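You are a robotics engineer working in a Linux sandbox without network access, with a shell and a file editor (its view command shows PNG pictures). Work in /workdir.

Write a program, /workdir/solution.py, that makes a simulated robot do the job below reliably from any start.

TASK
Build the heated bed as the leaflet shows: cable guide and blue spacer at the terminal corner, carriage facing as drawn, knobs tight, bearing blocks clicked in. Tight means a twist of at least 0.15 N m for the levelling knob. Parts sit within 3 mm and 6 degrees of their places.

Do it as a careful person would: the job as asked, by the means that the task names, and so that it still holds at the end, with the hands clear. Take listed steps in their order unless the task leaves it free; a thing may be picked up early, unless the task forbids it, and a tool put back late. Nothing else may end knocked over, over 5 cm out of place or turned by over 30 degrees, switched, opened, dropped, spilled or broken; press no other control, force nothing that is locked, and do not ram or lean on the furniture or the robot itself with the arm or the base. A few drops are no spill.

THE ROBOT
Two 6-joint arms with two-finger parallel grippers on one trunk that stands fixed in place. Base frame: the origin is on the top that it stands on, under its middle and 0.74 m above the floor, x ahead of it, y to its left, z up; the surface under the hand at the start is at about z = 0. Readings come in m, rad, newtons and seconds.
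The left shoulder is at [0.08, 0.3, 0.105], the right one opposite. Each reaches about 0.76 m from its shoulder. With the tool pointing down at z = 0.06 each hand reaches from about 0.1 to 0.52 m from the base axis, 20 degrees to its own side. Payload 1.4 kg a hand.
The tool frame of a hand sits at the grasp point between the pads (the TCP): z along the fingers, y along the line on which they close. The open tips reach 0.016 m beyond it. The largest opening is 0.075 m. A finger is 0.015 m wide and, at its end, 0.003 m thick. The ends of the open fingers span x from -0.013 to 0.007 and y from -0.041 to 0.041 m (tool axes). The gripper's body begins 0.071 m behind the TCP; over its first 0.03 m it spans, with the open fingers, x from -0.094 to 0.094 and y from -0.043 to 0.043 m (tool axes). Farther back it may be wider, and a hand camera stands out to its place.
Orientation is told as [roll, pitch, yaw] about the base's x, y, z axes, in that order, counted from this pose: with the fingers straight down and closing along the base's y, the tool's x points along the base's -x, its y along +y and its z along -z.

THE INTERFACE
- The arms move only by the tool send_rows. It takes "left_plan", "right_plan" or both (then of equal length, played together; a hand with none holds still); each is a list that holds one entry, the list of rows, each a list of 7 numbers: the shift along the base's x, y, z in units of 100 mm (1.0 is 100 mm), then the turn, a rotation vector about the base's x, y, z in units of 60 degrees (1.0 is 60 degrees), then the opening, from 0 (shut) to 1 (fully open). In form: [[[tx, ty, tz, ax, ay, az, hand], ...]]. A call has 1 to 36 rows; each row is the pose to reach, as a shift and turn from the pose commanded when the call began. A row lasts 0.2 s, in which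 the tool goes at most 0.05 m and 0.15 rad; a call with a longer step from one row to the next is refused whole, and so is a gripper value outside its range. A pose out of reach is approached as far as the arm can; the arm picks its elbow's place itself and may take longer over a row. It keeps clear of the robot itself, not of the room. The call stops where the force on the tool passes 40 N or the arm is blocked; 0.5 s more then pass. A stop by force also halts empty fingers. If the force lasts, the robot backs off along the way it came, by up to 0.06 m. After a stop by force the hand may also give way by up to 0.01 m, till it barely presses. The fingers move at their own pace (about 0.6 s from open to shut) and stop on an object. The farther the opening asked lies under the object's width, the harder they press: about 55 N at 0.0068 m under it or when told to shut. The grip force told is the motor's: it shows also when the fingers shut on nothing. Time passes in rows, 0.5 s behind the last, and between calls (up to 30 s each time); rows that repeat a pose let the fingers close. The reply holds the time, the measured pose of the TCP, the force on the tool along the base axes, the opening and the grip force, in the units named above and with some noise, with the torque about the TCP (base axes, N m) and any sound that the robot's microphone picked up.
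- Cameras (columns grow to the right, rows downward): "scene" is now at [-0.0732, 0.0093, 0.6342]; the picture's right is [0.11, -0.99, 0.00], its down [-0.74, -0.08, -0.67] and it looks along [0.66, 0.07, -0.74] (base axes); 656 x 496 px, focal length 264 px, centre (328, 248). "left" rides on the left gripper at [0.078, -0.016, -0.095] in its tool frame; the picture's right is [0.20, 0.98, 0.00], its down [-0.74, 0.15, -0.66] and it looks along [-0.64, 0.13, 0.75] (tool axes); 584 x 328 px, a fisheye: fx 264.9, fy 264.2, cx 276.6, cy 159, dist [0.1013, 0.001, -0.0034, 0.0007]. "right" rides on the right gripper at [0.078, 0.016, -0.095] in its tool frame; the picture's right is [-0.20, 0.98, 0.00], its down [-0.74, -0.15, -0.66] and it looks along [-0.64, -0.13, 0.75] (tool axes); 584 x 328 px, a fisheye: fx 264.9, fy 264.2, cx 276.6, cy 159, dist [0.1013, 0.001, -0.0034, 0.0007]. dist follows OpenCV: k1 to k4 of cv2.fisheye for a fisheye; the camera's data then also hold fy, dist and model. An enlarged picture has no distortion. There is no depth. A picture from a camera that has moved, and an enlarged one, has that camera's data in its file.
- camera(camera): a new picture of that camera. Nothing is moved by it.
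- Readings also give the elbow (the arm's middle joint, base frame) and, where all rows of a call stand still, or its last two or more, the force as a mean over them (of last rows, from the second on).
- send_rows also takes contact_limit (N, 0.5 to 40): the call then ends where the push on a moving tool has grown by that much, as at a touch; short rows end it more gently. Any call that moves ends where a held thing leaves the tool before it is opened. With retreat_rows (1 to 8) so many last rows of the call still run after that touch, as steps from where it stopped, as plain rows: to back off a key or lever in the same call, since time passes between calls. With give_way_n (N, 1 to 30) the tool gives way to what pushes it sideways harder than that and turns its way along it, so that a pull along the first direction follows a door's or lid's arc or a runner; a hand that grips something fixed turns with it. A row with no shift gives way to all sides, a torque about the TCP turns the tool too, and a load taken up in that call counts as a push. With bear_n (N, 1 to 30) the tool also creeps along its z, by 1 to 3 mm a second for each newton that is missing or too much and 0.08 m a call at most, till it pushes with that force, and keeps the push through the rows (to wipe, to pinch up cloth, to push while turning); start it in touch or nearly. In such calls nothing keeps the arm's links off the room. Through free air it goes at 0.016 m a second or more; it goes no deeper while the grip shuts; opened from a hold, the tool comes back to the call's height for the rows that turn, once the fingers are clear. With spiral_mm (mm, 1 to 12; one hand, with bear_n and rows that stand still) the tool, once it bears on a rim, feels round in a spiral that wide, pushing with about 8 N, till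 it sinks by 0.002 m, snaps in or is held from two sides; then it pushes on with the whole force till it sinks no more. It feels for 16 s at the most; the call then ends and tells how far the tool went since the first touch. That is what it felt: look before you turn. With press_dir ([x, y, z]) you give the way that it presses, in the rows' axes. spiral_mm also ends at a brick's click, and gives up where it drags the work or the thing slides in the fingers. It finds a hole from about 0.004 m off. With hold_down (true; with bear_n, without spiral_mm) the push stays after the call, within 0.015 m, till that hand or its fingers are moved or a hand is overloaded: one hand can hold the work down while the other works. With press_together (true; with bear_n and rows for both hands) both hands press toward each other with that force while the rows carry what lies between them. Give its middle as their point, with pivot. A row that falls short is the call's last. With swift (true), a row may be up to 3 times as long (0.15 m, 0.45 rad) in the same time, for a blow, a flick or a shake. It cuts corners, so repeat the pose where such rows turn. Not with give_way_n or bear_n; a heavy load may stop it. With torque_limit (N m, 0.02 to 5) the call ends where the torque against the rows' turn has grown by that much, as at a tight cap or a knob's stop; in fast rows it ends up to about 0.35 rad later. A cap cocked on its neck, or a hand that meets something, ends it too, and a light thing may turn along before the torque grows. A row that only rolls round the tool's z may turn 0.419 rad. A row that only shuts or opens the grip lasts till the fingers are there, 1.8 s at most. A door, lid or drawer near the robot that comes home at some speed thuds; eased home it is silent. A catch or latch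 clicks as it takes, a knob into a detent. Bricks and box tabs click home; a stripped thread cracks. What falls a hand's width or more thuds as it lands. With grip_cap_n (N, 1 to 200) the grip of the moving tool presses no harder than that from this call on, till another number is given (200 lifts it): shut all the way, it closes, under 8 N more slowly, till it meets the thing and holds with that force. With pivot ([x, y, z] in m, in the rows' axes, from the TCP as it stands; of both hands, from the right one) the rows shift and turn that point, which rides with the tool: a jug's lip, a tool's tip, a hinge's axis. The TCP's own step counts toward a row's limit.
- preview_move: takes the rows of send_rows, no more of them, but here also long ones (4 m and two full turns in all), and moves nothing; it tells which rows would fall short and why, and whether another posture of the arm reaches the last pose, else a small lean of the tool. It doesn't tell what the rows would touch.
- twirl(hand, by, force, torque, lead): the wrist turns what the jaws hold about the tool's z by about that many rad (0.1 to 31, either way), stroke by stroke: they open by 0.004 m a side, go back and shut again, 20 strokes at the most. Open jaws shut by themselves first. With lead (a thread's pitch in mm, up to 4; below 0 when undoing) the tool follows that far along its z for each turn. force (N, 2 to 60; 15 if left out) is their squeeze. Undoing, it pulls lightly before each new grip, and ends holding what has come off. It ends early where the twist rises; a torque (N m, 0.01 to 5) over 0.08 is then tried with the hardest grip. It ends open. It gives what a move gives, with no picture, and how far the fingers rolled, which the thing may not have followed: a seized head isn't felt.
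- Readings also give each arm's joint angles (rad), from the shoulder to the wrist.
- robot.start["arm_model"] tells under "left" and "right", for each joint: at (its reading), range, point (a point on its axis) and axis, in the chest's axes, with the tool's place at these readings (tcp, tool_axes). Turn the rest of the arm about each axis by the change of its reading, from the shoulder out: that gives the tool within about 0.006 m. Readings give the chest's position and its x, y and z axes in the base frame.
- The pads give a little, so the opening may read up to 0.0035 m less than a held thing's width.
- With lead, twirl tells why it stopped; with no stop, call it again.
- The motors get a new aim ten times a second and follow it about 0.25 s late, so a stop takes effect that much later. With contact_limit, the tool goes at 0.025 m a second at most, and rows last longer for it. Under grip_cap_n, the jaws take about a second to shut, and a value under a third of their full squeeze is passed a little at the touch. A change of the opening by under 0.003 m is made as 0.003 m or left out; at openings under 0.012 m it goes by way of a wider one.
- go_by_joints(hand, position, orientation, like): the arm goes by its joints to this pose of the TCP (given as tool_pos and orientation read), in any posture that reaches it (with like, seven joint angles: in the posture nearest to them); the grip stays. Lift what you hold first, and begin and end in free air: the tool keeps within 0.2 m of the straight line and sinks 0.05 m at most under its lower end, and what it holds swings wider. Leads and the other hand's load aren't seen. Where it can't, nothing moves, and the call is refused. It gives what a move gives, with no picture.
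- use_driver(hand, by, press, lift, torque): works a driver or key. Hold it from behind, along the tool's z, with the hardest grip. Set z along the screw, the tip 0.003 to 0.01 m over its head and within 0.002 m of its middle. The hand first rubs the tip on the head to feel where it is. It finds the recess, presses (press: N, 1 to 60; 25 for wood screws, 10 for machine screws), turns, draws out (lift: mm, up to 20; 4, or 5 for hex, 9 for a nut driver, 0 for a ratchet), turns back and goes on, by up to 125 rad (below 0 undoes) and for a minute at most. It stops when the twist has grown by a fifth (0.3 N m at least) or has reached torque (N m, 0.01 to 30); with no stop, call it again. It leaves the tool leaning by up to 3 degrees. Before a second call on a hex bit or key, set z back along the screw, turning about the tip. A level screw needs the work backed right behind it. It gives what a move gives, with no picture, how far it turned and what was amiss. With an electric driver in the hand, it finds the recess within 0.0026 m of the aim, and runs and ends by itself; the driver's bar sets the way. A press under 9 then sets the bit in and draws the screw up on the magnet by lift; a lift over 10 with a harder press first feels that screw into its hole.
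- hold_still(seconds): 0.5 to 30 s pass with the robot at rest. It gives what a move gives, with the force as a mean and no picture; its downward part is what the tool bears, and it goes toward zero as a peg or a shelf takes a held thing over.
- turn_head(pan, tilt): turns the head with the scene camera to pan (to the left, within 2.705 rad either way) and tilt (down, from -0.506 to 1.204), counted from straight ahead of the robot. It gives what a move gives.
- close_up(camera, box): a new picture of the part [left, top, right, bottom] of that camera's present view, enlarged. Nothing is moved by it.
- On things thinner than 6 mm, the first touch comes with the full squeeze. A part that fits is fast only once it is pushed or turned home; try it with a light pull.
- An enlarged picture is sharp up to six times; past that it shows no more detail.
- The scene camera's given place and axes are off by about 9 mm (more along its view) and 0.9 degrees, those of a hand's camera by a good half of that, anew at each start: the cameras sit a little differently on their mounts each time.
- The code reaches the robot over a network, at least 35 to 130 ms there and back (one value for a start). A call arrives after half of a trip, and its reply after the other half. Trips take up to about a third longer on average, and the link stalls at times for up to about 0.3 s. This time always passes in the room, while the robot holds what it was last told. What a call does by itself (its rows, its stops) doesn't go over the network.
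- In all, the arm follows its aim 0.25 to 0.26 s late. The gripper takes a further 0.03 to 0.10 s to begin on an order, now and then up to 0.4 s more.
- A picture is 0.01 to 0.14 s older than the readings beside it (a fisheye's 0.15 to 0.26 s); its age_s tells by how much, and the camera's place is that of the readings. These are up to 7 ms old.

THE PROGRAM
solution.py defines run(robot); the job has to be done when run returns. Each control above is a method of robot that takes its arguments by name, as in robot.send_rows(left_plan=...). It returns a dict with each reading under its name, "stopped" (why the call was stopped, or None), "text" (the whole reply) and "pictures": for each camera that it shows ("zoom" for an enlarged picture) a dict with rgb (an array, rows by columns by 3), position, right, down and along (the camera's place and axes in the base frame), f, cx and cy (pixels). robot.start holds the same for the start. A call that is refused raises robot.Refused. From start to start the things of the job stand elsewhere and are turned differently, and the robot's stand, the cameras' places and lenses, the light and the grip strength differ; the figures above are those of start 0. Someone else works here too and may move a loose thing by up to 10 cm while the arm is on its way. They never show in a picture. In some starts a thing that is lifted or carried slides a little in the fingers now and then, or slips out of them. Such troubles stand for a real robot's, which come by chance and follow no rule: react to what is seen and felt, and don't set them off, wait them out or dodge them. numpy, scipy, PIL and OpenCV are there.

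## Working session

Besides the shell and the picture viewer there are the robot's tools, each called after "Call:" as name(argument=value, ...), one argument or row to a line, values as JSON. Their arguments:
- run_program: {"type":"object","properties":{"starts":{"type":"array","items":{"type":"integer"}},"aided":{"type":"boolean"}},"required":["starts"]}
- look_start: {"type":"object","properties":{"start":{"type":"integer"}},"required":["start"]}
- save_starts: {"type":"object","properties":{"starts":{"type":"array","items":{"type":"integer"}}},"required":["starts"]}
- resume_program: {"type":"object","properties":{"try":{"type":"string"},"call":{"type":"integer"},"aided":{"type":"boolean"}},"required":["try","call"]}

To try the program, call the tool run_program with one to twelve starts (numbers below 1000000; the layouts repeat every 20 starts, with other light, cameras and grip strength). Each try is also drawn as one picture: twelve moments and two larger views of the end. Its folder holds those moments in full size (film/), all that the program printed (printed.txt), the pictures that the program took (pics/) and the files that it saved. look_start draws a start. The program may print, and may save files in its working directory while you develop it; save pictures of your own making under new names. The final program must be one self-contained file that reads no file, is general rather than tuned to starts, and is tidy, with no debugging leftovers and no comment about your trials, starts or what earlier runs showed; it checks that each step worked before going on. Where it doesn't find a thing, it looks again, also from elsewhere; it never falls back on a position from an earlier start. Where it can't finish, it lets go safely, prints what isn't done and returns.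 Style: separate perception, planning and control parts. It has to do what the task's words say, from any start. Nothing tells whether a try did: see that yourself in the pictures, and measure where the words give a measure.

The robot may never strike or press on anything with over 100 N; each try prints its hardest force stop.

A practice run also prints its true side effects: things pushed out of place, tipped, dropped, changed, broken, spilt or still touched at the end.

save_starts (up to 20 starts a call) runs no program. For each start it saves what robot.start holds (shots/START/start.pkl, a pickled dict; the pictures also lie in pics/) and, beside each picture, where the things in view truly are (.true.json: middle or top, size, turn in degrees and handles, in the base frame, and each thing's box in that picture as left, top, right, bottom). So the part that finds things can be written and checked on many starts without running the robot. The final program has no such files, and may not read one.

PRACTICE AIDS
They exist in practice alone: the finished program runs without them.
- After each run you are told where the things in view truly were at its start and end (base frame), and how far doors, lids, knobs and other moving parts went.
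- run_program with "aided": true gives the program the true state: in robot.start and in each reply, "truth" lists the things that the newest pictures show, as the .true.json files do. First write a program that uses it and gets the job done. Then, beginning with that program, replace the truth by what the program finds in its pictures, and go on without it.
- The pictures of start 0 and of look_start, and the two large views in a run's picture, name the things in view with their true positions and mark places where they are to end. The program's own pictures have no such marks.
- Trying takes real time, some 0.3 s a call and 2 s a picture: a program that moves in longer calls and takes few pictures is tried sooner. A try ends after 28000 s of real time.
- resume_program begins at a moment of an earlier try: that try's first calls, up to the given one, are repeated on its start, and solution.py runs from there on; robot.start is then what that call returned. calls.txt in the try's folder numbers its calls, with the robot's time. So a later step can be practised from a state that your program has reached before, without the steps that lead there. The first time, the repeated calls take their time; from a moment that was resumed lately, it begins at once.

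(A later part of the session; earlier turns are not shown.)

```bash
cd /workdir; wc -l src/*.py dev/*.py; cat src/00_head.py src/10_models.py
```

```text
   230 src/00_head.py
   210 src/10_models.py
   164 src/20_fit.py
   138 src/30_find.py
    77 src/35_bench.py
   110 src/40_arm.py
   252 src/50_plan.py
   192 src/60_hand.py
   347 src/70_job.py
    36 dev/base0.py
    23 dev/build.py
    25 dev/cal0.py
   103 dev/core0.py
   128 dev/dbg.py
    22 dev/kin.py
    16 dev/lib.py
    10 dev/mont.py
    17 dev/ortho.py
    14 dev/plot.py
    42 dev/t1.py
    31 dev/t10.py
    19 dev/t11.py
    12 dev/t12.py
     9 dev/t13.py
    19 dev/t14.py
    27 dev/t15.py
    27 dev/t16.py
    24 dev/t17.py
    15 dev/t18.py
    28 dev/t2.py
     3 dev/t3.py
    24 dev/t4.py
    21 dev/t5.py
    10 dev/t6.py
    22 dev/t7.py
    13 dev/t8.py
    67 dev/t9.py
   118 dev/x0.py
    21 dev/x1.py
    26 dev/x2.py
    13 dev/x3.py
    29 dev/x4.py
    37 dev/x5.py
    77 dev/x6.py
    37 dev/x7.py
    22 dev/xk.py
  2907 total
"""Builds the heated bed of the leaflet with a two-armed robot.

The file has six parts:
  geometry    poses and convex solids
  models      shapes of the parts, the leaflet and the gripper
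  perception  pictures, colour search and edge fitting
  planning    arm kinematics, calibration, clearances and grasps
  control     moving one hand in calibrated coordinates
  job         the steps of the leaflet, each with its check

Lengths are in metres and angles in radians unless a name or MM says otherwise.
A pose is a 4 x 4 matrix.  Every part has its origin in the middle of its
underside (the cable guide under its eye) and its z axis up.
"""
import re
from collections import namedtuple
from copy import copy
from functools import lru_cache
from itertools import product

import cv2
import numpy as np
from scipy.optimize import least_squares
from scipy.spatial import ConvexHull
from scipy.spatial.transform import Rotation

MM = 1e-3
DEG = np.pi / 180
UP = np.array([0.0, 0.0, 1.0])


class Trouble(Exception):
    """A step did not work; the message says what was seen or felt."""


# ----------------------------------------------------------------------------
# Geometry
# ----------------------------------------------------------------------------

def pose(position=(0, 0, 0), yaw=0.0, rotation=None):
    result = np.eye(4)
    c, s = np.cos(yaw), np.sin(yaw)
    result[:3, :3] = [[c, -s, 0], [s, c, 0], [0, 0, 1]] if rotation is None else rotation
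    result[:3, 3] = position
    return result


def turned(vector):
    """The pose that turns by a rotation vector."""
    return pose(rotation=cv2.Rodrigues(np.asarray(vector, float))[0])


def motion(vector):
    """The pose given by a shift and a rotation vector."""
    return pose(vector[:3]) @ turned(vector[3:])


def rotation_vector(transform):
    return Rotation.from_matrix(transform[..., :3, :3]).as_rotvec()


def motion_vector(transform):
    return np.r_[transform[:3, 3], rotation_vector(transform)]


def invert(transform):
    return np.linalg.inv(transform)


def apply(transform, points):
    return np.asarray(points) @ transform[:3, :3].T + transform[:3, 3]


def difference(goal, start):
    """The shift and the turn about the base's axes that lead from one pose to another."""
    return np.r_[goal[:3, 3] - start[:3, 3], rotation_vector(goal @ invert(start))]


def advanced(start, change):
    return pose(start[:3, 3] + change[:3], rotation=turned(change[3:])[:3, :3] @ start[:3, :3])


def raised(transform, height):
    return pose(height * UP) @ transform


def yaw_of(transform):
    return np.arctan2(transform[1, 0], transform[0, 0])


def lean_of(transform):
    """The angle between a pose's z axis and the vertical."""
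    return np.arccos(np.clip(transform[2, 2], -1, 1))


def levelled(transform, height=0.0):
    """The same place and heading, upright at the given height."""
    return pose([transform[0, 3], transform[1, 3], height], yaw_of(transform))


def ground_gap(first, second):
    return np.linalg.norm(first[:2, 3] - second[:2, 3])


def wrap(angle, period=2 * np.pi):
    return (angle + period / 2) % period - period / 2


def ramp(value, low, high):
    return np.clip((value - low) / (high - low), 0, 1)


def unit(vectors):
    return vectors / (np.linalg.norm(vectors, axis=-1, keepdims=True) + 1e-12)


def line_edges(start, end, outward, step):
    """Samples of a straight edge as rows of point, tangent and outward direction."""
    start, end = np.asarray(start, float), np.asarray(end, float)
    count = max(2, int(np.linalg.norm(end - start) / step))
    share = (np.arange(count)[:, None] + 0.5) / count
    return np.c_[start + share * (end - start), np.tile(np.r_[unit(end - start), outward], (count, 1))]


def rectangle_edges(x0, x1, y0, y1, z, step, trim=0.0):
    """The sides at y0, x1, y1 and x0 of a level rectangle, without its corners."""
    return [line_edges((x0 + trim, y0, z), (x1 - trim, y0, z), (0, -1, 0), step),
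            line_edges((x1, y0 + trim, z), (x1, y1 - trim, z), (1, 0, 0), step),
            line_edges((x0 + trim, y1, z), (x1 - trim, y1, z), (0, 1, 0), step),
            line_edges((x0, y0 + trim, z), (x0, y1 - trim, z), (-1, 0, 0), step)]


def circle_edges(centre, radius, step):
    angles = np.linspace(0, 2 * np.pi, max(12, int(2 * np.pi * radius / step)), endpoint=False)
    out = np.c_[np.cos(angles), np.sin(angles), 0 * angles]
    return np.c_[centre + radius * out, np.cross(UP, out), out]


class Solid:
    """A convex body given by its corners."""

    def __init__(self, corners):
        corners = np.asarray(corners, float)
        hull = ConvexHull(corners)
        self.corners = corners[np.sort(hull.vertices)]
        pairs = np.unique(np.sort(hull.simplices[:, [0, 1, 1, 2, 2, 0]].reshape(-1, 2)), axis=0)
        self.seams = np.searchsorted(np.sort(hull.vertices), pairs)
        self.planes = np.unique(hull.equations.round(7), axis=0)
        self.centre = self.corners.mean(0)
        self.radius = np.linalg.norm(self.corners - self.centre, axis=1).max()

    def moved(self, transform):
        other = copy(self)
        other.corners = apply(transform, self.corners)
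        other.planes = self.planes @ invert(transform)
        other.centre = apply(transform, self.centre)
        return other

    def distance(self, points):
        """A lower bound of the distance to the body; negative inside."""
        return (points @ self.planes[:, :3].T + self.planes[:, 3]).max(-1)

    def hides(self, eye, points, margin, beyond=False):
        """Whether the sight lines to the points (or on past them) meet the body."""
        rays = points - eye
        aside = np.linalg.norm(np.cross(unit(rays), self.centre - eye), axis=1)
        near = np.flatnonzero(aside < self.radius + 2 * abs(margin))
        room = margin - self.planes[:, :3] @ eye - self.planes[:, 3]
        rate = rays[near] @ self.planes[:, :3].T
        share = room / np.where(abs(rate) < 1e-12, 1e-12, rate)
        enter = np.where(rate < 0, share, 0).max(1, initial=0)
        leave = np.where(rate >= 0, share, np.inf).min(1, initial=np.inf if beyond else 1)
        hidden = np.zeros(len(points), bool)
        hidden[near] = enter < leave
        return hidden

    def rim(self, eye, step):
        """Edge samples along the body's silhouette as seen from the eye."""
        along = unit(self.centre - eye)
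        across = unit(np.cross(along, np.eye(3)[np.argmin(abs(along))]))
        rays = self.corners - eye
        flat = np.c_[rays @ across, rays @ np.cross(along, across)] / np.maximum(rays @ along, MM)[:, None]
        order = cv2.convexHull((flat * 1000).astype(np.float32), returnPoints=False)[:, 0]
        start = self.corners[order]
        side = np.roll(start, -1, axis=0) - start
        length = np.linalg.norm(np.cross(side, along), axis=1) + 1e-12
        ends = np.cumsum(length)
        at = np.arange(step / 2, ends[-1], step)
        index = np.searchsorted(ends, at)
        points = start[index] + side[index] * (1 - (ends[index] - at) / length[index])[:, None]
        return np.c_[points, unit(side[index]), points - self.centre]


def box(x0, x1, y0, y1, z0, z1, bevel=0.0):
    """A box with bevelled edges; all measures in mm."""
    middle = np.array([x0 + x1, y0 + y1, z0 + z1]) / 2
    half = abs(np.array([x1 - x0, y1 - y0, z1 - z0])) / 2
    return Solid([(middle + np.multiply(signs, half - bevel * (1 - axis))) * MM
                  for signs in product((-1, 1), repeat=3) for axis in np.eye(3)])


def cylinder(radius, z0, z1, bevel=0.0, at=(0, 0), sides=40):
    """An upright cylinder with bevelled rims; all measures in mm."""
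    angles = np.linspace(0, 2 * np.pi, sides, endpoint=False)
    rings = ((radius - bevel, z0), (radius, z0 + bevel), (radius, z1 - bevel), (radius - bevel, z1))
    return Solid(np.vstack([np.c_[at[0] + r * np.cos(angles), at[1] + r * np.sin(angles), np.full(sides, z)]
                            for r, z in rings]) * MM)


def prism(outline, z0, z1):
    """An upright prism on a convex outline; all measures in mm."""
    return Solid([np.array([x, y, z]) * MM for x, y in outline for z in (z0, z1)])


def placed(solids, transform):
    return [solid.moved(transform) for solid in solids]


def unhidden(edges, solids, eye, margin, beyond=False):
    """The edge samples that none of the solids hides."""
    for solid in solids:
        edges = edges[~solid.hides(eye, edges[:, :3], margin, beyond)]
    return edges


def silhouette(solids, eye, step, fillers=()):
    """Edge samples of the outline of several solids taken as one body."""
    bodies = list(solids) + list(fillers)
    return np.vstack([unhidden(solid.rim(eye, step), [b for b in bodies if b is not solid], eye, 0.25 * MM, True)
                      for solid in solids])


# ----------------------------------------------------------------------------
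# Models
# ----------------------------------------------------------------------------

def paint(hue, spread, saturation):
    """A test that gives 1 for colours of this hue (in degrees) and saturation, else 0."""
    def likeness(rgb):
        red, green, blue = rgb[..., 0], rgb[..., 1], rgb[..., 2]
        top = np.maximum(np.maximum(red, green), blue)
        strength = (top - np.minimum(np.minimum(red, green), blue)) / (top + 4)
        angle = np.arctan2(3 ** 0.5 * (green - blue), 2 * red - green - blue) / DEG
        return (ramp(strength, saturation - 0.07, saturation + 0.07) * ramp(top, 15, 30)
                * ramp(spread - abs(wrap(angle - hue, 360)), -3, 3))
    return likeness


RED, ORANGE, YELLOW = paint(0, 12, 0.55), paint(17, 11, 0.55), paint(46, 14, 0.55)
GREEN, BLUE, BRASS = paint(133, 51, 0.3), paint(222, 25, 0.47), paint(42, 18, 0.45)


def warmth(rgb):
    return (rgb[..., 0] - rgb[..., 2]) / (rgb.max(-1) + 4)


def brightening(inner, outer):
    return np.log((outer.mean(-1) + 8) / (inner.mean(-1) + 8))


def darker(inner, outer):
    return ramp(brightening(inner, outer), 0.2, 0.6)


def lighter(inner, outer):
    return darker(outer, inner)


def black_inside(inner, outer):
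    return darker(inner, outer) * ramp(inner.mean(-1), 85, 65)


def black_on_table(inner, outer):
    return black_inside(inner, outer) * ramp(warmth(outer), 0.05, 0.12)


def grey_on_black(inner, outer):
    return black_inside(outer, inner) * ramp(warmth(inner), 0.2, 0.12)


def grey_on_other(inner, outer):
    on_table = ramp(warmth(outer) - warmth(inner), 0.08, 0.18) * ramp(inner.mean(-1), 35, 55)
    return np.maximum(on_table, grey_on_black(inner, outer))


def stripe(inner, outer):
    return ramp(brightening(outer, inner), 0.04, 0.12) * ramp(inner.mean(-1), 95, 75)


class Shape:
    """A kind of part: its exact and rough solids, its colour and the turn after which it looks the same."""

    def __init__(self, name, solids, rough, colour=None, period=2 * np.pi, hole=None, fillers=()):
        self.name, self.colour, self.period, self.hole = name, colour, period, hole
        self.solids, self.rough, self.fillers = solids, rough, list(fillers)
        self.corners = np.vstack([solid.corners for solid in self.solids])
        self.hull = Solid(self.corners)
        self.centre = (self.corners.min(0) + self.corners.max(0)) / 2
        self.height = self.corners[:, 2].max()
        self.radius = np.linalg.norm(self.corners - self.centre, axis=1).max()

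    def step(self, eye, f):
        """The spacing of edge samples that comes to some four pixels."""
        return 4 * np.linalg.norm(eye - self.centre) / f

    def outline(self, eye, f, reach):
        """The edges seen from the eye, in groups of samples, colour test and weight."""
        def leaves(inner, outer):
            return self.colour(inner) * (1 - self.colour(outer))

        step = self.step(eye, f)
        groups = [(silhouette(self.solids, eye, step, self.fillers), leaves, 1.0)]
        if self.hole and reach < self.hole[0] * 4 / step and eye[2] > self.hole[1]:
            radius, height, test = self.hole
            groups.append((unhidden(circle_edges(height * UP, radius, step), self.solids[1:], eye, -MM), test, 0.5))
        return groups


STUD_PITCH, STUD_TOP, BED_TOP = 85 * MM, 34 * MM, 4 * MM
STUDS = np.array([(-1, 1, 0), (1, 1, 0), (1, -1, 0), (-1, -1, 0)]) * STUD_PITCH
POCKETS = np.array([(-36, 24, 3), (-36, -24, 3), (36, 0, 3)]) * MM
POCKET_DEPTH = 6 * MM


class Bed(Shape):
    """The bed as it lies; the first stud is the one at the terminal corner."""

    def __init__(self):
        self.studs = [cylinder(2.5, 4, 34, 0.9, stud[:2] / MM, 12) for stud in STUDS]
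        self.raised = [box(-62, 62, -62, 62, 4, 9.5), box(-63, -29, 92, 111, 4, 16)]
        body = [box(-110, 110, -110, 110, 0, 4)] + self.raised
        super().__init__("heated bed", body + self.studs, body + [box(-2.5, 2.5, -2.5, 2.5, 4, 34).moved(pose(stud))
                                                                  for stud in STUDS])
        step = 2.5 * MM
        self.decal = np.vstack(rectangle_edges(*np.array([-108, 108, -108, 108, 4]) * MM, step, 3 * MM))
        self.pad = np.vstack(rectangle_edges(*np.array([-62, 62, -62, 62, 7]) * MM, 2 * step, 4 * MM))
        sides = rectangle_edges(*np.array([-97.2, -72.9, 72.9, 108, 4]) * MM, step / 2, 2 * MM)
        self.patch = np.vstack([sides[0], sides[1], sides[3]])
        lines = [(2.537 + 5.21 * k + 1.32 * side, side) for k in range(-20, 20) for side in (-1, 1)]
        stripes = np.vstack([line_edges((-0.1, y * MM, BED_TOP), (0.1, y * MM, BED_TOP), (0, side, 0), 8 * MM)
                             for y, side in lines])
        x, y = stripes[:, 0] / MM, stripes[:, 1] / MM
        printed = ((abs(x) < 57) & (abs(y) > 84)) | ((x < -70) & (y > 70))
        self.stripes = stripes[~printed & (np.maximum(abs(x), abs(y)) > 66)]

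    def outline(self, eye, f, reach):
        def flat(edges):
            return unhidden(edges, self.raised + self.studs, eye, MM)

        groups = [(flat(self.decal), black_on_table if reach > 8 else black_inside, 1.0)]
        if reach > 5:
            return groups + [(self.pad, grey_on_black, 0.5)]
        sights = self.stripes[:, :3] - eye
        widths = 2.6 * MM * f * np.hypot(sights[:, 0], sights[:, 2]) / (sights ** 2).sum(1)
        shafts = np.vstack([stud.rim(eye, 1.5 * MM) for stud in self.studs])
        shafts = shafts[(abs(shafts[:, 5]) > 0.99) & (np.linalg.norm(shafts[:, :3] - eye, axis=1) < f * 0.5 * MM)]
        return groups + [(flat(self.patch), grey_on_black, 1.0), (shafts, grey_on_black, 0.5),
                         (flat(self.stripes[widths > reach + 1]), stripe, 0.5)]


class Carriage(Shape):
    def __init__(self):
        self.plate = [box(-54.45, 54.45, -49.5, 49.5, 0, 3)]
        for stud in STUDS:
            self.plate.append(box(50, 120, -8.55, 8.55, 0, 3).moved(pose(yaw=np.arctan2(stud[1], stud[0]))))
            self.plate.append(cylinder(11.35, 0, 3, at=stud[:2] / MM, sides=24))
        self.clamp = box(-7.6, 7.6, -21.7, 21.7, 2.4, 28, 0.6)
        self.frames = [box(-14.3, 14.3, -19.3, 19.3, 0, 6).moved(pose(pocket)) for pocket in POCKETS]
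        arms = [box(-132, 132, -10, 10, 0, 3).moved(pose(yaw=side * 45 * DEG)) for side in (-1, 1)]
        super().__init__("carriage", self.plate + self.frames + [self.clamp],
                         self.plate[:1] + arms + self.frames + [box(-8, 8, -22, 22, 3, 28)])

    def outline(self, eye, f, reach):
        step, black = self.step(eye, f), self.frames + [self.clamp]
        groups = [(unhidden(silhouette(self.plate, eye, 1.5 * step), black, eye, 0.3 * MM), grey_on_other, 1.0),
                  (silhouette(black, eye, step), black_inside, 1.0)]
        if reach * step / 4 > 3 * MM:
            return groups
        insides = []
        for x, y, z in POCKETS:
            floor, rim = (rectangle_edges(x - a, x + a, y - b, y + b, z + h, step, 4 * MM)
                          for a, b, h in np.array([(11.4, 16.3, 0), (11.85, 16.75, 5.9)]) * MM)
            insides += [low if (eye - low[0, :3]) @ low[0, 6:] < 0 else high for low, high in zip(floor, rim)]
        return groups + [(unhidden(np.vstack(insides), [self.clamp], eye, 0.5 * MM), grey_on_black, 1.0)]


def brass_on_red(inner, outer):
    return BRASS(inner) * RED(outer)


def make_knob():
    lobe = prism([(20, 0), (19.76, 1.58), (19.76, -1.58), (17.7, 3.09), (17.7, -3.09)], 0, 13)
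    return Shape("knob", [lobe.moved(pose(yaw=k * 30 * DEG)) for k in range(12)], [cylinder(20.4, 0, 13, sides=12)],
                 RED, 30 * DEG, (5.2 * MM, 13 * MM, brass_on_red), [cylinder(18.4, 0, 13, sides=24)])


def make_guide():
    prongs = [box(3 * side, 9 * side, 13, 26, 3, 17, 0.8) for side in (-1, 1)]
    solids = [cylinder(9, 0, 4.2, 0.8), box(-8, 8, 0, 15, 0, 4.2, 0.8), box(-9, 9, 13, 26, 0, 8, 0.8)] + prongs
    return Shape("cable guide", solids, [box(-9, 9, -9, 13, 0, 4.2), box(-9, 9, 13, 26, 0, 17)], GREEN)


def make_spacer(name, height, colour):
    return Shape(name, [cylinder(8, 0, height, 0.6)], [cylinder(8.3, 0, height, sides=10)], colour, 0.0,
                 (2.93 * MM, (height - 0.6) * MM, darker))


def make_block():
    section = ((11, 0), (11, 20.9), (6.6, 26))
    corners = [(x * side, y, z) for x, z in section for side in (-1, 1) for y in (-16, 16)]
    solids = [Solid(np.array(corners) * MM)]
    return Shape("bearing block", solids, solids, YELLOW, np.pi)


BED, CARRIAGE, KNOB, GUIDE, BLOCK = Bed(), Carriage(), make_knob(), make_guide(), make_block()
SHORT_SPACER, TALL_SPACER = make_spacer("blue spacer", 14, BLUE), make_spacer("orange spacer", 18, ORANGE)
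SMALL_SHAPES = (KNOB, BLOCK, GUIDE, TALL_SPACER, SHORT_SPACER)

# A sheet of 420 by 297 mm that leans back from the middle of its lower edge.
LEAFLET = Solid(np.array([(x, y, z) for x, z in ((0, 0), (193, 0), (135, 265)) for y in (-210, 210)]) * MM)

FINGER_TIP = 16 * MM
# Cross-sections of a finger from its tip back: z, least x, greatest x and thickness, in mm in the tool's frame.
FINGER_SECTIONS = ((16, -5, 6, 3), (0, -20, 6.5, 6), (-20, -37, 6.5, 14), (-35, -50, 6.5, 22), (-55, -90, 6.5, 36))
FINGER = [Solid(np.array([(x, y, z) for z, x0, x1, thickness in pair for x in (x0, x1) for y in (0, thickness)]) * MM)
          for pair in zip(FINGER_SECTIONS, FINGER_SECTIONS[1:])]
FINGER.append(box(-98, 12, -40, 50, -95, -52))
WRIST = [box(-80, -8, -36, 36, -220, -95),
         box(-18, 18, -36, 36, -32, 4).moved(pose([78 * MM, 0, -95 * MM]) @ turned([0, -40 * DEG, 0]))]


def fingers(width):
    """The solids of the fingers and their slides in the tool's frame, for an opening."""
    sides = [pose([0, side * width / 2, 0], rotation=np.diag([1, side, 1])) for side in (-1, 1)]
    return [solid.moved(side) for side in sides for solid in FINGER]


# The arm's turret and the camera's mast, each with the berth that the robot gives it.
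TURRET = [cylinder(58, 0, 200, sides=12), box(-37, 37, -101, 101, 0, 6)]
MAST = [cylinder(52, 0, 60, sides=12), box(-100, 42, -42, 42, 0, 600)]
```

```bash
cd /workdir; cat src/60_hand.py src/70_job.py
```

```text
# ----------------------------------------------------------------------------
# Control
# ----------------------------------------------------------------------------

FULL_OPENING = 75 * MM
ROW_SHIFT, ROW_TURN, MOST_ROWS = 40 * MM, 0.135, 36
GAIN = 0.65
TOUCH = 5.5
WIDE_VIEW = [70, 0, 490, 260]


def read_pose(reading, side):
    rotation = Rotation.from_euler("xyz", reading[side + "_orientation"]).as_matrix()
    return pose(reading[side + "_tool_pos"], rotation=rotation @ FINGERS_DOWN)


class Hand:
    """One arm with its gripper and camera, commanded in calibrated coordinates."""

    def __init__(self, robot, side):
        self.robot, self.side = robot, side
        self.lens = {key: value for key, value in robot.start["pictures"][side].items() if key != "rgb"}
        mount = invert(read_pose(robot.start, side)) @ camera_pose(self.lens)
        self.arm = Arm(robot.start["arm_model"][side], np.array(robot.start["chest position"]), mount)
        self.gains = white_balance(robot.start["pictures"][side]["rgb"][:120, 150:420])
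        self.opening, self.load, self.parked = FULL_OPENING, None, False
        self.note(robot.start)

    def note(self, reply):
        """Takes in the readings of a reply."""
        self.reply = reply
        self.width = reply[self.side + "_gripper_width"]
        self.force = np.array(reply[self.side + "_contact_force"])
        self.joints = np.array(reply[self.side + "_joint angles"])[JOINTS]
        self.sharpen(read_pose(reply, self.side))
        return reply

    def sharpen(self, read_tool):
        """Refines the rounded joint readings by the tool's read pose."""
        tool = self.tool @ invert(self.arm.read_tool(self.joints)) @ read_tool
        self.joints = self.arm.solve(tool, self.joints)[0][0]

    @property
    def tool(self):
        return self.arm.true_tool(self.joints)

    @property
    def camera(self):
        return self.tool @ self.arm.mount

    def own_solids(self):
        """The fingers in the camera's frame."""
        return placed(fingers(self.width), invert(self.arm.mount))

    def picture(self, points=None):
        """The wide view, or a close-up of points on the bench, taken while the arm is at rest."""
        view = WIDE_VIEW if points is None else fisheye_box(self.lens, apply(invert(self.camera), points))
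        for _ in range(3):
            before = self.tool
            picture = Picture(self.robot.close_up(camera=self.side, box=view)["pictures"]["zoom"], self.gains)
            self.sharpen(picture.read_pose @ invert(self.arm.read_mount))
            if np.linalg.norm(difference(self.tool, before)[:3]) < 0.4 * MM:
                break
        return picture

    def row(self, change):
        return [float(value) for value in (*change[:3] / 0.1, *change[3:] / (60 * DEG), self.opening / FULL_OPENING)]

    def send(self, changes, **options):
        """Sends rows, each a shift and turn of the read pose from where it is commanded now."""
        rows = [self.row(change) for change in changes]
        reply = self.note(self.robot.send_rows(**{self.side + "_plan": [rows]}, **options))
        trace(self, changes, options)  #dbg
        return reply["stopped"]

    def permits(self, postures):
        """Whether the robot would let the arm go through these postures."""
        ahead = np.r_[postures[0][0], self.arm.home[1:5], postures[0][5]]
        start = self.arm.read_tool(self.joints)
        poses = self.arm.read_tool(np.vstack([np.linspace(self.joints, ahead, 4)[1:], postures]))
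        rows = [self.row(difference(p, start)) for p in poses]
        try:
            text = self.robot.preview_move(**{self.side + "_plan": [rows]})["text"]
        except self.robot.Refused:
            return False
        short = re.search(r"fall short: row ([\d, ]+)", text)
        log("      preview", pstr(poses[-2]), text[:150])  #dbg
        return not short or max(map(int, re.findall(r"\d+", short[1]))) <= 3

    def follow(self, path, hold=0, pace=1.0, **options):
        """Moves along rows of joint angles; returns why it was stopped, if it was."""
        joints, poses = self.joints, [self.arm.read_tool(self.joints)]
        for target in path:
            shares = np.linspace(0, 1, 9)[:, None]
            probe = self.arm.read_tool(joints + shares * (target - joints))
            steps = np.array([difference(b, a) for a, b in zip(probe, probe[1:])])
            longest = np.maximum(np.linalg.norm(steps[:, :3], axis=1) / ROW_SHIFT,
                                 np.linalg.norm(steps[:, 3:], axis=1) / ROW_TURN).max()
            count = max(1, int(np.ceil(8 * longest / pace)))
            poses += list(self.arm.read_tool(joints + np.arange(1, count + 1)[:, None] / count * (target - joints)))
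            joints = target
        poses += poses[-1:] * hold
        for first in range(0, len(poses) - 1, MOST_ROWS):
            stopped = self.send([difference(p, poses[first]) for p in poses[first + 1:first + 1 + MOST_ROWS]],
                                **options)
            if stopped:
                return stopped
        return None

    def move(self, path, **options):
        """Moves along rows of joint angles, where nothing should be met."""
        stopped = self.follow(path, **options)
        if stopped:
            raise Trouble(f"the {self.side} hand was stopped: {stopped}")

    def shift(self, change, **options):
        """Moves the command by a shift and turn of the true tool."""
        count = 1 + int(np.linalg.norm(change[:3]) / (20 * MM))
        tools = [advanced(self.tool, change * share) for share in np.arange(1, count + 1) / count]
        self.move(self.arm.solve(tools, self.joints)[0], **options)

    def go(self, goal, **options):
        """Moves straight to a pose near by."""
        self.shift(difference(goal, self.tool), **options)

    def rise(self, height):
        """Lifts the tool straight up by at least most of the height."""
        goal = raised(self.tool, height)
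        for _ in range(3):
            miss = difference(goal, self.tool)
            if miss[2] < 4 * MM:
                break
            self.shift(miss + np.r_[0, 0, 5 * MM, 0, 0, 0])

    def centre(self, goal, tolerance, calls, sink=0.0, point=np.zeros(3)):
        """Works off the joints' friction till a point of the tool is over its goal; returns whether it is.

        The height is left alone, or lowered by sink a call, since a turn upward would cost the friction twice.
        """
        for call in range(calls + 1):
            miss = difference(goal, self.tool)
            aside = np.linalg.norm((apply(goal, point) - apply(self.tool, point))[..., :2], axis=-1).max()
            if aside < tolerance or call == calls:
                return aside < tolerance
            self.shift(np.r_[GAIN * miss[:2], max(min(miss[2], 0), -sink), GAIN * miss[3:]])

    def lower(self, goal, step, push=TOUCH, play=0.0):
        """Sinks in steps to the goal, keeping over it within play; returns False if the tool bears on something before."""
        for _ in range(40):
            miss = difference(goal, self.tool)
            if miss[2] > -0.7 * MM:
                return True
            if self.force[2] > push:
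                break
            aside = miss[:2] - unit(miss[:2]) * min(play, np.linalg.norm(miss[:2]))
            self.shift(np.r_[GAIN * aside, max(-step, min(miss[2], -1.5 * MM)), GAIN * miss[3:]])
        return False

    def grip(self, opening, **options):
        """Sets the fingers' opening and waits for them."""
        self.opening = float(np.clip(opening, 0, FULL_OPENING))
        self.send([np.zeros(6)], **options)


class Head:
    """The scene camera; its error on the mount is taken from a sight of the bed."""

    def __init__(self, robot):
        self.robot, self.error, self.gains = robot, np.eye(4), None

    def turn(self, pan, tilt):
        self.robot.turn_head(pan=float(pan), tilt=float(tilt))

    def wide(self):
        data = self.robot.camera(camera="scene")["pictures"]["scene"]
        if self.gains is None:
            plain = Picture(data, np.ones(3))
            cells = apply(invert(plain.read_pose), bench_grid())
            self.gains = white_balance(plain.colours(plain.pixels(cells))[plain.shows(cells)])
        return Picture(data, self.gains)

    def zoom(self, wide, middle, times):
        """A close-up around a pixel of the wide picture."""
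        half = wide.size / times / 2
        middle = np.clip(middle, half, wide.size - half)
        view = [int(value) for value in np.r_[middle - half, middle + half]]
        return Picture(self.robot.close_up(camera="scene", box=view)["pictures"]["zoom"], self.gains)

    def camera(self, picture):
        return picture.read_pose @ self.error


# ----------------------------------------------------------------------------
# Job
# ----------------------------------------------------------------------------

Load = namedtuple("Load", "part in_tool width leg")
PART_COUNTS = {GUIDE: 1, SHORT_SPACER: 1, TALL_SPACER: 3, CARRIAGE: 1, KNOB: 4, BLOCK: 3}
# Views of the bed for calibrating: swing and reach beside the bed's middle, height, yaw and tilt of the tool.
CALIBRATION_VIEWS = ((0, -0.04, 0.13, 0, 15), (0.2, -0.08, 0.08, -60, 5), (0.05, -0.05, 0.075, -95, 0),
                     (0, -0.15, 0.09, -20, -8), (0, 0.02, 0.08, 15, 28), (-0.2, -0.08, 0.08, 65, 5),
                     (0.1, -0.1, 0.1, 30, 10), (-0.1, -0.02, 0.09, -30, 20))
# Where a part is tried over its place, in mm along and across the hand's heading.
ENTRY_PROBES = ((0, 0), (0, 0), (-1, 0), (1, 0), (0, -1), (0, 1), (-2, 0), (2, 0))


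def leeway(shift, height, lean, turn):
    """Standard deviations of a guessed pose, given in mm and degrees."""
    return np.array([shift * MM, shift * MM, height * MM, lean * DEG, lean * DEG, turn * DEG])


def around(point, radius):
    return point + radius * np.vstack([np.eye(3), -np.eye(3)])


class Workplace:
    """The robot at its bench: looks at things and moves the hands through free air."""

    def __init__(self, robot):
        self.robot, self.head, self.bench = robot, Head(robot), Bench()
        self.hands = [Hand(robot, "right"), Hand(robot, "left")]
        self.planner = Planner(self.bench, [hand.arm for hand in self.hands], self.permits)

    def hand_of(self, arm):
        return next(hand for hand in self.hands if hand.arm is arm)

    def permits(self, arm, postures):
        hand = self.hand_of(arm)
        self.clear_way(hand)
        return hand.permits(postures)

    # Moving

    def body(self, hand):
        if hand.load:
            return loaded_body(hand.width, hand.load.part.shape, hand.load.in_tool)
        return hand_body(round(max(hand.opening, hand.width), 3))

    def clear_way(self, hand):
        for other in self.hands:
            if other is not hand and not other.parked:
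                self.park(other)

    def travel(self, hand, joints, **options):
        """Takes the hand to a posture on a way that clears what is known to be on the bench."""
        path = [joints]
        if self.bench.bed is not None:
            path = self.planner.route(hand.arm, hand.joints, joints, self.body(hand), hand.load and hand.load.part)
        hand.parked = False
        hand.move(path, **options)

    def posture(self, hand, swing, reach, height, yaw=0.0, tilt=10 * DEG):
        """The joint angles for a tool pose given about the arm's own axis, drawn in till it is in reach."""
        radii = np.arange(reach, 0.17, -0.01)
        joints, room = hand.arm.solve([tool_pose(hand.arm.foot + [r * np.cos(swing), r * np.sin(swing), height],
                                                 swing + yaw, tilt) for r in radii])
        return joints[np.argmax(room > JOINT_MARGIN)]

    def park(self, hand):
        self.travel(hand, self.posture(hand, np.sign(hand.arm.foot[1]) * 70 * DEG, 0.22, 0.15))
        hand.parked = True

    def hover(self, hand, tool, height):
        """Comes down to a pose over the tool's, as high as asked or as the arm can."""
        self.clear_way(hand)
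        heights = np.arange(height + 15 * MM, 0, -5 * MM)
        joints, room = hand.arm.solve([raised(tool, h) for h in heights])
        top = np.argmax(room > 0.04)
        self.travel(hand, joints[top])
        hand.go(raised(tool, min(height, heights[top] - 8 * MM)), hold=1)

    # Seeing

    def fit(self, hand, shape, guess, pictures, leeway, reaches, blockers=()):
        """A shape's pose on the bench, fitted to pictures of the hand's camera."""
        to_camera = invert(hand.camera)
        blockers = hand.own_solids() + placed(blockers, to_camera)
        fit = fit_pose(pictures, to_camera @ guess, shape.outline, blockers, leeway, reaches)
        log("  fit", shape.name, [shot(shape.name, p, (fit.pose, shape.outline, blockers)) for p in pictures], pstr(guess), "->", pstr(hand.camera @ fit.pose), fit.support, fit.count, np.sqrt(np.diag(fit.spread))[:3] / MM)  #dbg
        return fit._replace(pose=hand.camera @ fit.pose)

    def load_solids(self, hand):
        return placed(hand.load.part.shape.solids, hand.tool @ hand.load.in_tool) if hand.load else []

    def see_flat(self, hand, shape, guess, wide, blockers):
        """Fits the bed or the carriage near where it is thought to be, or else searches the picture for it."""
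        fit = self.fit(hand, shape, guess, [wide], leeway(8, 3, 1, 3), (24, 14, 8, 5, 3, 3), blockers)
        if fit.support > 0.7 and fit.count > 40:
            return fit
        fit = find_flat(shape, wide, hand.camera, hand.own_solids() + placed(blockers, invert(hand.camera)),
                        leeway(8, 3, 1, 4))
        if not fit:
            raise Trouble(f"the {shape.name} is not where it was")
        return fit._replace(pose=hand.camera @ fit.pose)

    def see_bed(self, hand, wide, close=None):
        """The bed's pose as this hand sees it now."""
        load = self.load_solids(hand)
        fit = self.see_flat(hand, BED, self.bench.bed, wide, load + self.bench.mounted_solids(self.bench.bed))
        if close:
            fit = self.fit(hand, BED, fit.pose, [wide, close], leeway(2, 2, 0.5, 1), (5, 3, 2),
                           load + self.bench.mounted_solids(fit.pose))
        self.bench.bed = levelled(fit.pose)
        return fit.pose

    def see_parts(self, hand, wide):
        blockers = hand.own_solids() + placed(self.load_solids(hand), invert(hand.camera))
        shown = self.bench.update(wide, hand.camera, blockers)
        log("  parts", shot("parts", wide), [(p.shape.name[:2], pstr(p.pose)) for p in shown])  #dbg
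        return shown

    def find_bed(self):
        """Finds the bed with the scene camera and sets that camera right by it."""
        for pan, tilt in ((0, 1.0), (0.5, 0.9), (-0.5, 0.9), (0, 0.8)):
            self.head.turn(pan, tilt)
            wide = self.head.wide()
            rough = find_flat(BED, wide, wide.read_pose, [], leeway(10, 15, 1.2, 4))
            if rough:
                close = self.head.zoom(wide, wide.pixels(rough.pose[:3, 3]), 0.75 * 1.3 * wide.size[1] / wide.f / 0.37)
                fit = fit_pose([close], rough.pose, BED.outline, [], leeway(5, 10, 1, 1), (8, 5, 3, 2))
                self.bench.bed = levelled(wide.read_pose @ fit.pose)
                self.head.error = invert(wide.read_pose) @ self.bench.bed @ invert(fit.pose)
                log("bed", shot("scene", close, (fit.pose, BED.outline, [])), pstr(wide.read_pose @ fit.pose), fit.support)  #dbg
                return wide
        raise Trouble("the heated bed is not to be seen")

    def survey(self, wide):
        """Notes the leaflet and the loose parts that the scene camera shows."""
        camera = self.head.camera(wide)
        bed = placed(BED.rough[:1], invert(camera) @ self.bench.bed)
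        surfaces = surface_map(wide, camera, bed)
        if self.bench.leaflet is None:
            self.bench.leaflet = find_leaflet(surfaces)
        if self.missing(CARRIAGE):
            place, share = match_plan(surfaces, carriage_plan, 0.19, np.arange(0, 90, 5) * DEG)
            if share > 0.45:
                self.bench.loose.append(Part(CARRIAGE, place))
        coloured = np.max([shape.colour(wide.rgb) for shape in SMALL_SHAPES], axis=0) > 0.3
        pixels = np.array([pixel for pixel in np.argwhere(coloured & (wide.cover(bed) == 0))[:, ::-1]
                           if not self.bench.out_of_bounds(wide.ground_point(camera, pixel, 0.01))]).reshape(-1, 2)
        for _ in range(8):
            if len(pixels) < 4:
                break
            first = pixels[np.argmin(pixels.sum(1))]
            group = pixels[(abs(pixels - first) < wide.size / 4.5).all(1)]
            middle = (group.min(0) + group.max(0)) / 2
            close = self.head.zoom(wide, middle, 2.8)
            shown = self.bench.update(close, camera, [])
            log("  tile", shot("tile", close), [(p.shape.name[:2], pstr(p.pose)) for p in shown])  #dbg
            pixels = pixels[(abs(pixels - middle) > wide.size / 6.5).any(1)]

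    def missing(self, shape):
        mounted = sum(slot.shape is shape for slot in self.bench.mounted)
        return max(0, PART_COUNTS[shape] - mounted - len(self.bench.parts(shape)))

    def calibrate(self, hand):
        """Learns how the arm and its camera differ from their readings, from views of the bed."""
        self.clear_way(hand)
        bed, views = self.bench.bed, []
        away = bed[:3, 3] - hand.arm.foot
        swing, reach = np.arctan2(away[1], away[0]), min(np.linalg.norm(away), 0.46)
        for aside, farther, height, yaw, tilt in CALIBRATION_VIEWS:
            self.travel(hand, self.posture(hand, swing + aside, reach + farther, height, yaw * DEG, tilt * DEG), hold=2)
            wide = hand.picture()
            fit = self.fit(hand, BED, bed, [wide], leeway(20, 20, 3.5, 3.5), (50, 35, 20, 10, 6, 4, 3, 2))
            if fit.support > 0.75 and fit.count > 100:
                views.append((hand.joints, bed @ invert(fit.pose) @ hand.camera))
                misfits = hand.arm.calibrate(views)
                log("  misfits", misfits, hand.arm.errors[:6] / DEG, hand.arm.errors[6:9] / MM, hand.arm.errors[12:15] / MM)  #dbg
                if (misfits < 4).sum() >= 6:
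                    return
        if len(views) < 4:
            raise Trouble(f"the {hand.side} hand's camera does not make out the bed")


class Job(Workplace):
    """The steps of the leaflet."""

    def prepare(self):
        for hand in self.hands:
            self.park(hand)
        self.survey(self.find_bed())
        log("leaflet", self.bench.leaflet is not None and pstr(self.bench.leaflet), {s.name: self.missing(s) for s in PART_COUNTS})  #dbg
        for hand in reversed(self.hands):
            self.calibrate(hand)

    def examine(self, hand, part, slot):
        """Measures a part that lies before the hand's camera."""
        shape, wide = part.shape, hand.picture()
        if shape is CARRIAGE:
            fit = find_flat(shape, wide, hand.camera, hand.own_solids(), leeway(8, 3, 1, 4))
            if not fit:
                self.bench.loose.remove(part)
                raise Trouble("the carriage is not where it was")
            part.pose = hand.camera @ fit.pose
            guesses, pictures = [part.pose], [wide, hand.picture(around(part.pose[:3, 3], 0.05))]
        else:
            if part not in self.see_parts(hand, wide):
                if part in self.bench.loose:
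                    self.bench.loose.remove(part)
                raise Trouble(f"the {shape.name} is not where it was")
            centre = apply(part.pose, shape.centre)
            pictures = [hand.picture(around(centre, shape.radius + 6 * MM))]
            turns = {BLOCK: range(0, 180, 30), GUIDE: (0, -20, 20, 180), KNOB: (0, 10, 20)}.get(shape, [0])
            guesses = [part.pose @ pose(shape.centre) @ pose(yaw=turn * DEG) @ pose(-shape.centre) for turn in turns]
        turn = 12 if shape.period else 0.01
        fits = [self.fit(hand, shape, guess, pictures, leeway(4, 2, 0.3, turn), (30, 20, 12, 7, 4, 3) if shape is not CARRIAGE else (5, 3, 3))
                for guess in guesses]
        fit = max(fits, key=lambda fit: fit.support)
        if fit.support < 0.65:
            raise Trouble(f"the {shape.name} can't be made out")
        part.pose = fit.pose

    def take(self, slot):
        """Picks up a part for the slot; returns the hand that holds it."""
        shape = slot.shape
        leg = self.planner.leg(self.bench.parts(shape), slot)
        for _ in range(3):
            hand, part = self.hand_of(leg.take.hold.arm), leg.part
            log("leg", slot.name, hand.side, leg.take.hold.yaw, leg.take.hold.tilt / DEG, pstr(part.pose), "relay" if not leg.slot else "", pstr(leg.leave.place), leg.take.merit, leg.leave.merit)  #dbg
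            hand.opening = grip_width(shape, leg.take.hold) + TAKING_GAP
            self.hover(hand, leg.take.tool, LOOK_HEIGHT)
            self.examine(hand, part, slot)
            height, part.pose = part.pose[2, 3], levelled(part.pose)
            leg = self.planner.leg([part], slot, hand.tool)
            change = difference(leg.take.tool, hand.tool)
            if leg.take.hold.arm is hand.arm and np.linalg.norm(change[:2]) < 0.02 and np.linalg.norm(change[3:]) < 0.3:
                break
        else:
            raise Trouble(f"no settled way to take the {shape.name}")
        width, turn = grip_width(shape, leg.take.hold), 3 if shape.period else 0.01
        part.pose, goal = raised(part.pose, height), raised(leg.take.tool, height)
        hand.opening = width + TAKING_GAP
        hand.go(raised(goal, shape.height - GRIPS[shape].point[2] * MM + 6 * MM))
        hand.centre(goal, 1.5 * MM, 3, MM, FINGER_TIP * UP)
        if not hand.lower(raised(goal, 1.0 * MM), 8 * MM):
            raise Trouble(f"the fingers met something on their way to the {shape.name}")
        hand.centre(goal, 0.9 * MM, 3, 0.5 * MM, FINGER_TIP * UP)
        close = hand.picture(around(apply(part.pose, shape.centre), min(shape.radius + 5 * MM, 0.05)))
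        fit = self.fit(hand, shape, part.pose, [close], leeway(2, 1.5, 0.3, turn), (20, 10, 5, 3))
        if fit.support < 0.55 or ground_gap(fit.pose, part.pose) > 4 * MM:
            raise Trouble(f"the {shape.name} has moved")
        hand.grip(0, grip_cap_n=GRIPS[shape].squeeze)
        if not min(GRIPS[shape].widths.values()) * MM - 5 * MM < hand.width < width + 2 * MM:
            hand.grip(width + TAKING_GAP)
            raise Trouble(f"the fingers did not close on the {shape.name}")
        in_tool = invert(hand.tool) @ fit.pose
        in_tool[1, 3] -= apply(in_tool, np.array(GRIPS[shape].point) * MM)[1]
        hand.load = Load(part, in_tool, hand.width, leg)
        self.bench.loose.remove(part)
        hand.rise(18 * MM)
        return hand

    def see_load(self, hand, pictures):
        """Measures how the part lies in the fingers."""
        shape = hand.load.part.shape
        fit = self.fit(hand, shape, hand.tool @ hand.load.in_tool, pictures,
                       leeway(1, 0.7, 0.7, 4 if shape.period else 0.01), (12, 6, 4, 3))
        if fit.support < 0.4:
            raise Trouble(f"the {shape.name} is not seen in the fingers")
        log("  in tool", pstr(hand.load.in_tool), "->", pstr(invert(hand.tool) @ fit.pose))  #dbg
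        hand.load = hand.load._replace(in_tool=invert(hand.tool) @ fit.pose)

    def let_go(self, hand, height):
        hand.grip(grip_width(hand.load.part.shape, hand.load.leg.take.hold) + LEAVING_GAP)
        hand.load = None
        hand.rise(height)

    def put_down(self, hand):
        part, place = hand.load.part, hand.load.leg.leave.place
        self.hover(hand, place @ invert(hand.load.in_tool), 12 * MM)
        self.see_load(hand, [hand.picture(around(apply(hand.tool @ hand.load.in_tool, part.shape.centre), min(part.shape.radius + 5 * MM, 0.05)))])
        goal = place @ invert(hand.load.in_tool)
        hand.lower(raised(goal, -3 * MM), 3 * MM, 4.0)
        part.pose = levelled(hand.tool @ hand.load.in_tool)
        self.bench.loose.append(part)
        self.let_go(hand, part.shape.height + 5 * MM)

    def line_up(self, hand, slot):
        """Holds the part over its place and measures both; returns the tool's pose for the part seated."""
        shape, twin = slot.shape, invert(self.bench.bed) @ hand.load.leg.leave.place
        self.hover(hand, self.bench.bed @ twin @ invert(hand.load.in_tool), slot.entry + ENTRY_GAP)
        held = apply(hand.tool @ hand.load.in_tool, shape.hull.corners)
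        seat = apply(self.bench.bed, slot.seat[:3, 3])
        wide = hand.picture()
        if shape is CARRIAGE:
            close = hand.picture(around(seat + 0.02 * UP, 0.06))
            self.see_load(hand, [wide, close])
        else:
            close = hand.picture(np.vstack([held, around(seat, 0.025)]))
            self.see_load(hand, [close])
        return self.see_bed(hand, wide, close) @ twin @ invert(hand.load.in_tool)

    def engage(self, hand, slot):
        """Lowers the part till it has entered its place; returns the tool's pose for the part seated."""
        for aside in ENTRY_PROBES:
            goal = self.line_up(hand, slot)
            goal[:3, 3] += apply(pose(yaw=tool_yaw(goal)), np.r_[aside, 0] * MM)
            points = apply(hand.load.in_tool, STUDS if slot.shape is CARRIAGE else np.zeros(3))
            hand.lower(raised(goal, slot.entry + 4 * MM), 3 * MM)
            ok = hand.centre(raised(goal, slot.entry + 2 * MM), 0.55 * MM, 6, 0.5 * MM, points)
            log("  centred", ok, ((apply(goal, points) - apply(hand.tool, points)) / MM).ravel())  #dbg
            if hand.lower(raised(goal, slot.entry - 4 * MM), 2 * MM):
                return goal
            log("  STALL", ((apply(goal, points) - apply(hand.tool, points)) / MM).ravel())  #dbg
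            hand.rise(ENTRY_GAP)
        raise Trouble(f"the {slot.name} does not go on")

    def check_seat(self, hand, slot):
        """Looks whether the part sits in its place."""
        wide = hand.picture()
        seat = self.bench.bed @ slot.seat
        close = hand.picture(around(apply(seat, slot.shape.centre), min(slot.shape.radius + 15 * MM, 0.06)))
        self.bench.mounted.append(slot)
        bed = self.see_bed(hand, wide, close)
        fit = self.fit(hand, slot.shape, bed @ slot.seat, [close], leeway(1, 2, 1, 5 if slot.shape.period else 0.01), (10, 6, 4, 3),
                       placed(BED.studs, bed))
        log("  seat", slot.name, motion_vector(invert(bed @ slot.seat) @ fit.pose) / np.repeat([MM, DEG], 3))  #dbg

    def mount(self, hand, slot):
        goal = self.engage(hand, slot)
        hand.lower(raised(goal, -1 * MM), 6 * MM, play=MM)
        log("  down", difference(goal, hand.tool) / np.repeat([MM, DEG], 3))  #dbg
        self.let_go(hand, slot.entry + 10 * MM)
        self.check_seat(hand, slot)

    def fill(self, slot):
        for _ in range(4):
            hand = self.take(slot)
            checkpoint(self, "held " + slot.name)  #dbg
            if hand.load.leg.slot:
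                return self.mount(hand, slot)
            self.put_down(hand)

    def steps(self):
        return [sorted(step, key=lambda slot: -ground_gap(self.bench.bed @ slot.seat, pose(self.hands[0].arm.foot)))
                for step in self.bench.steps]
```

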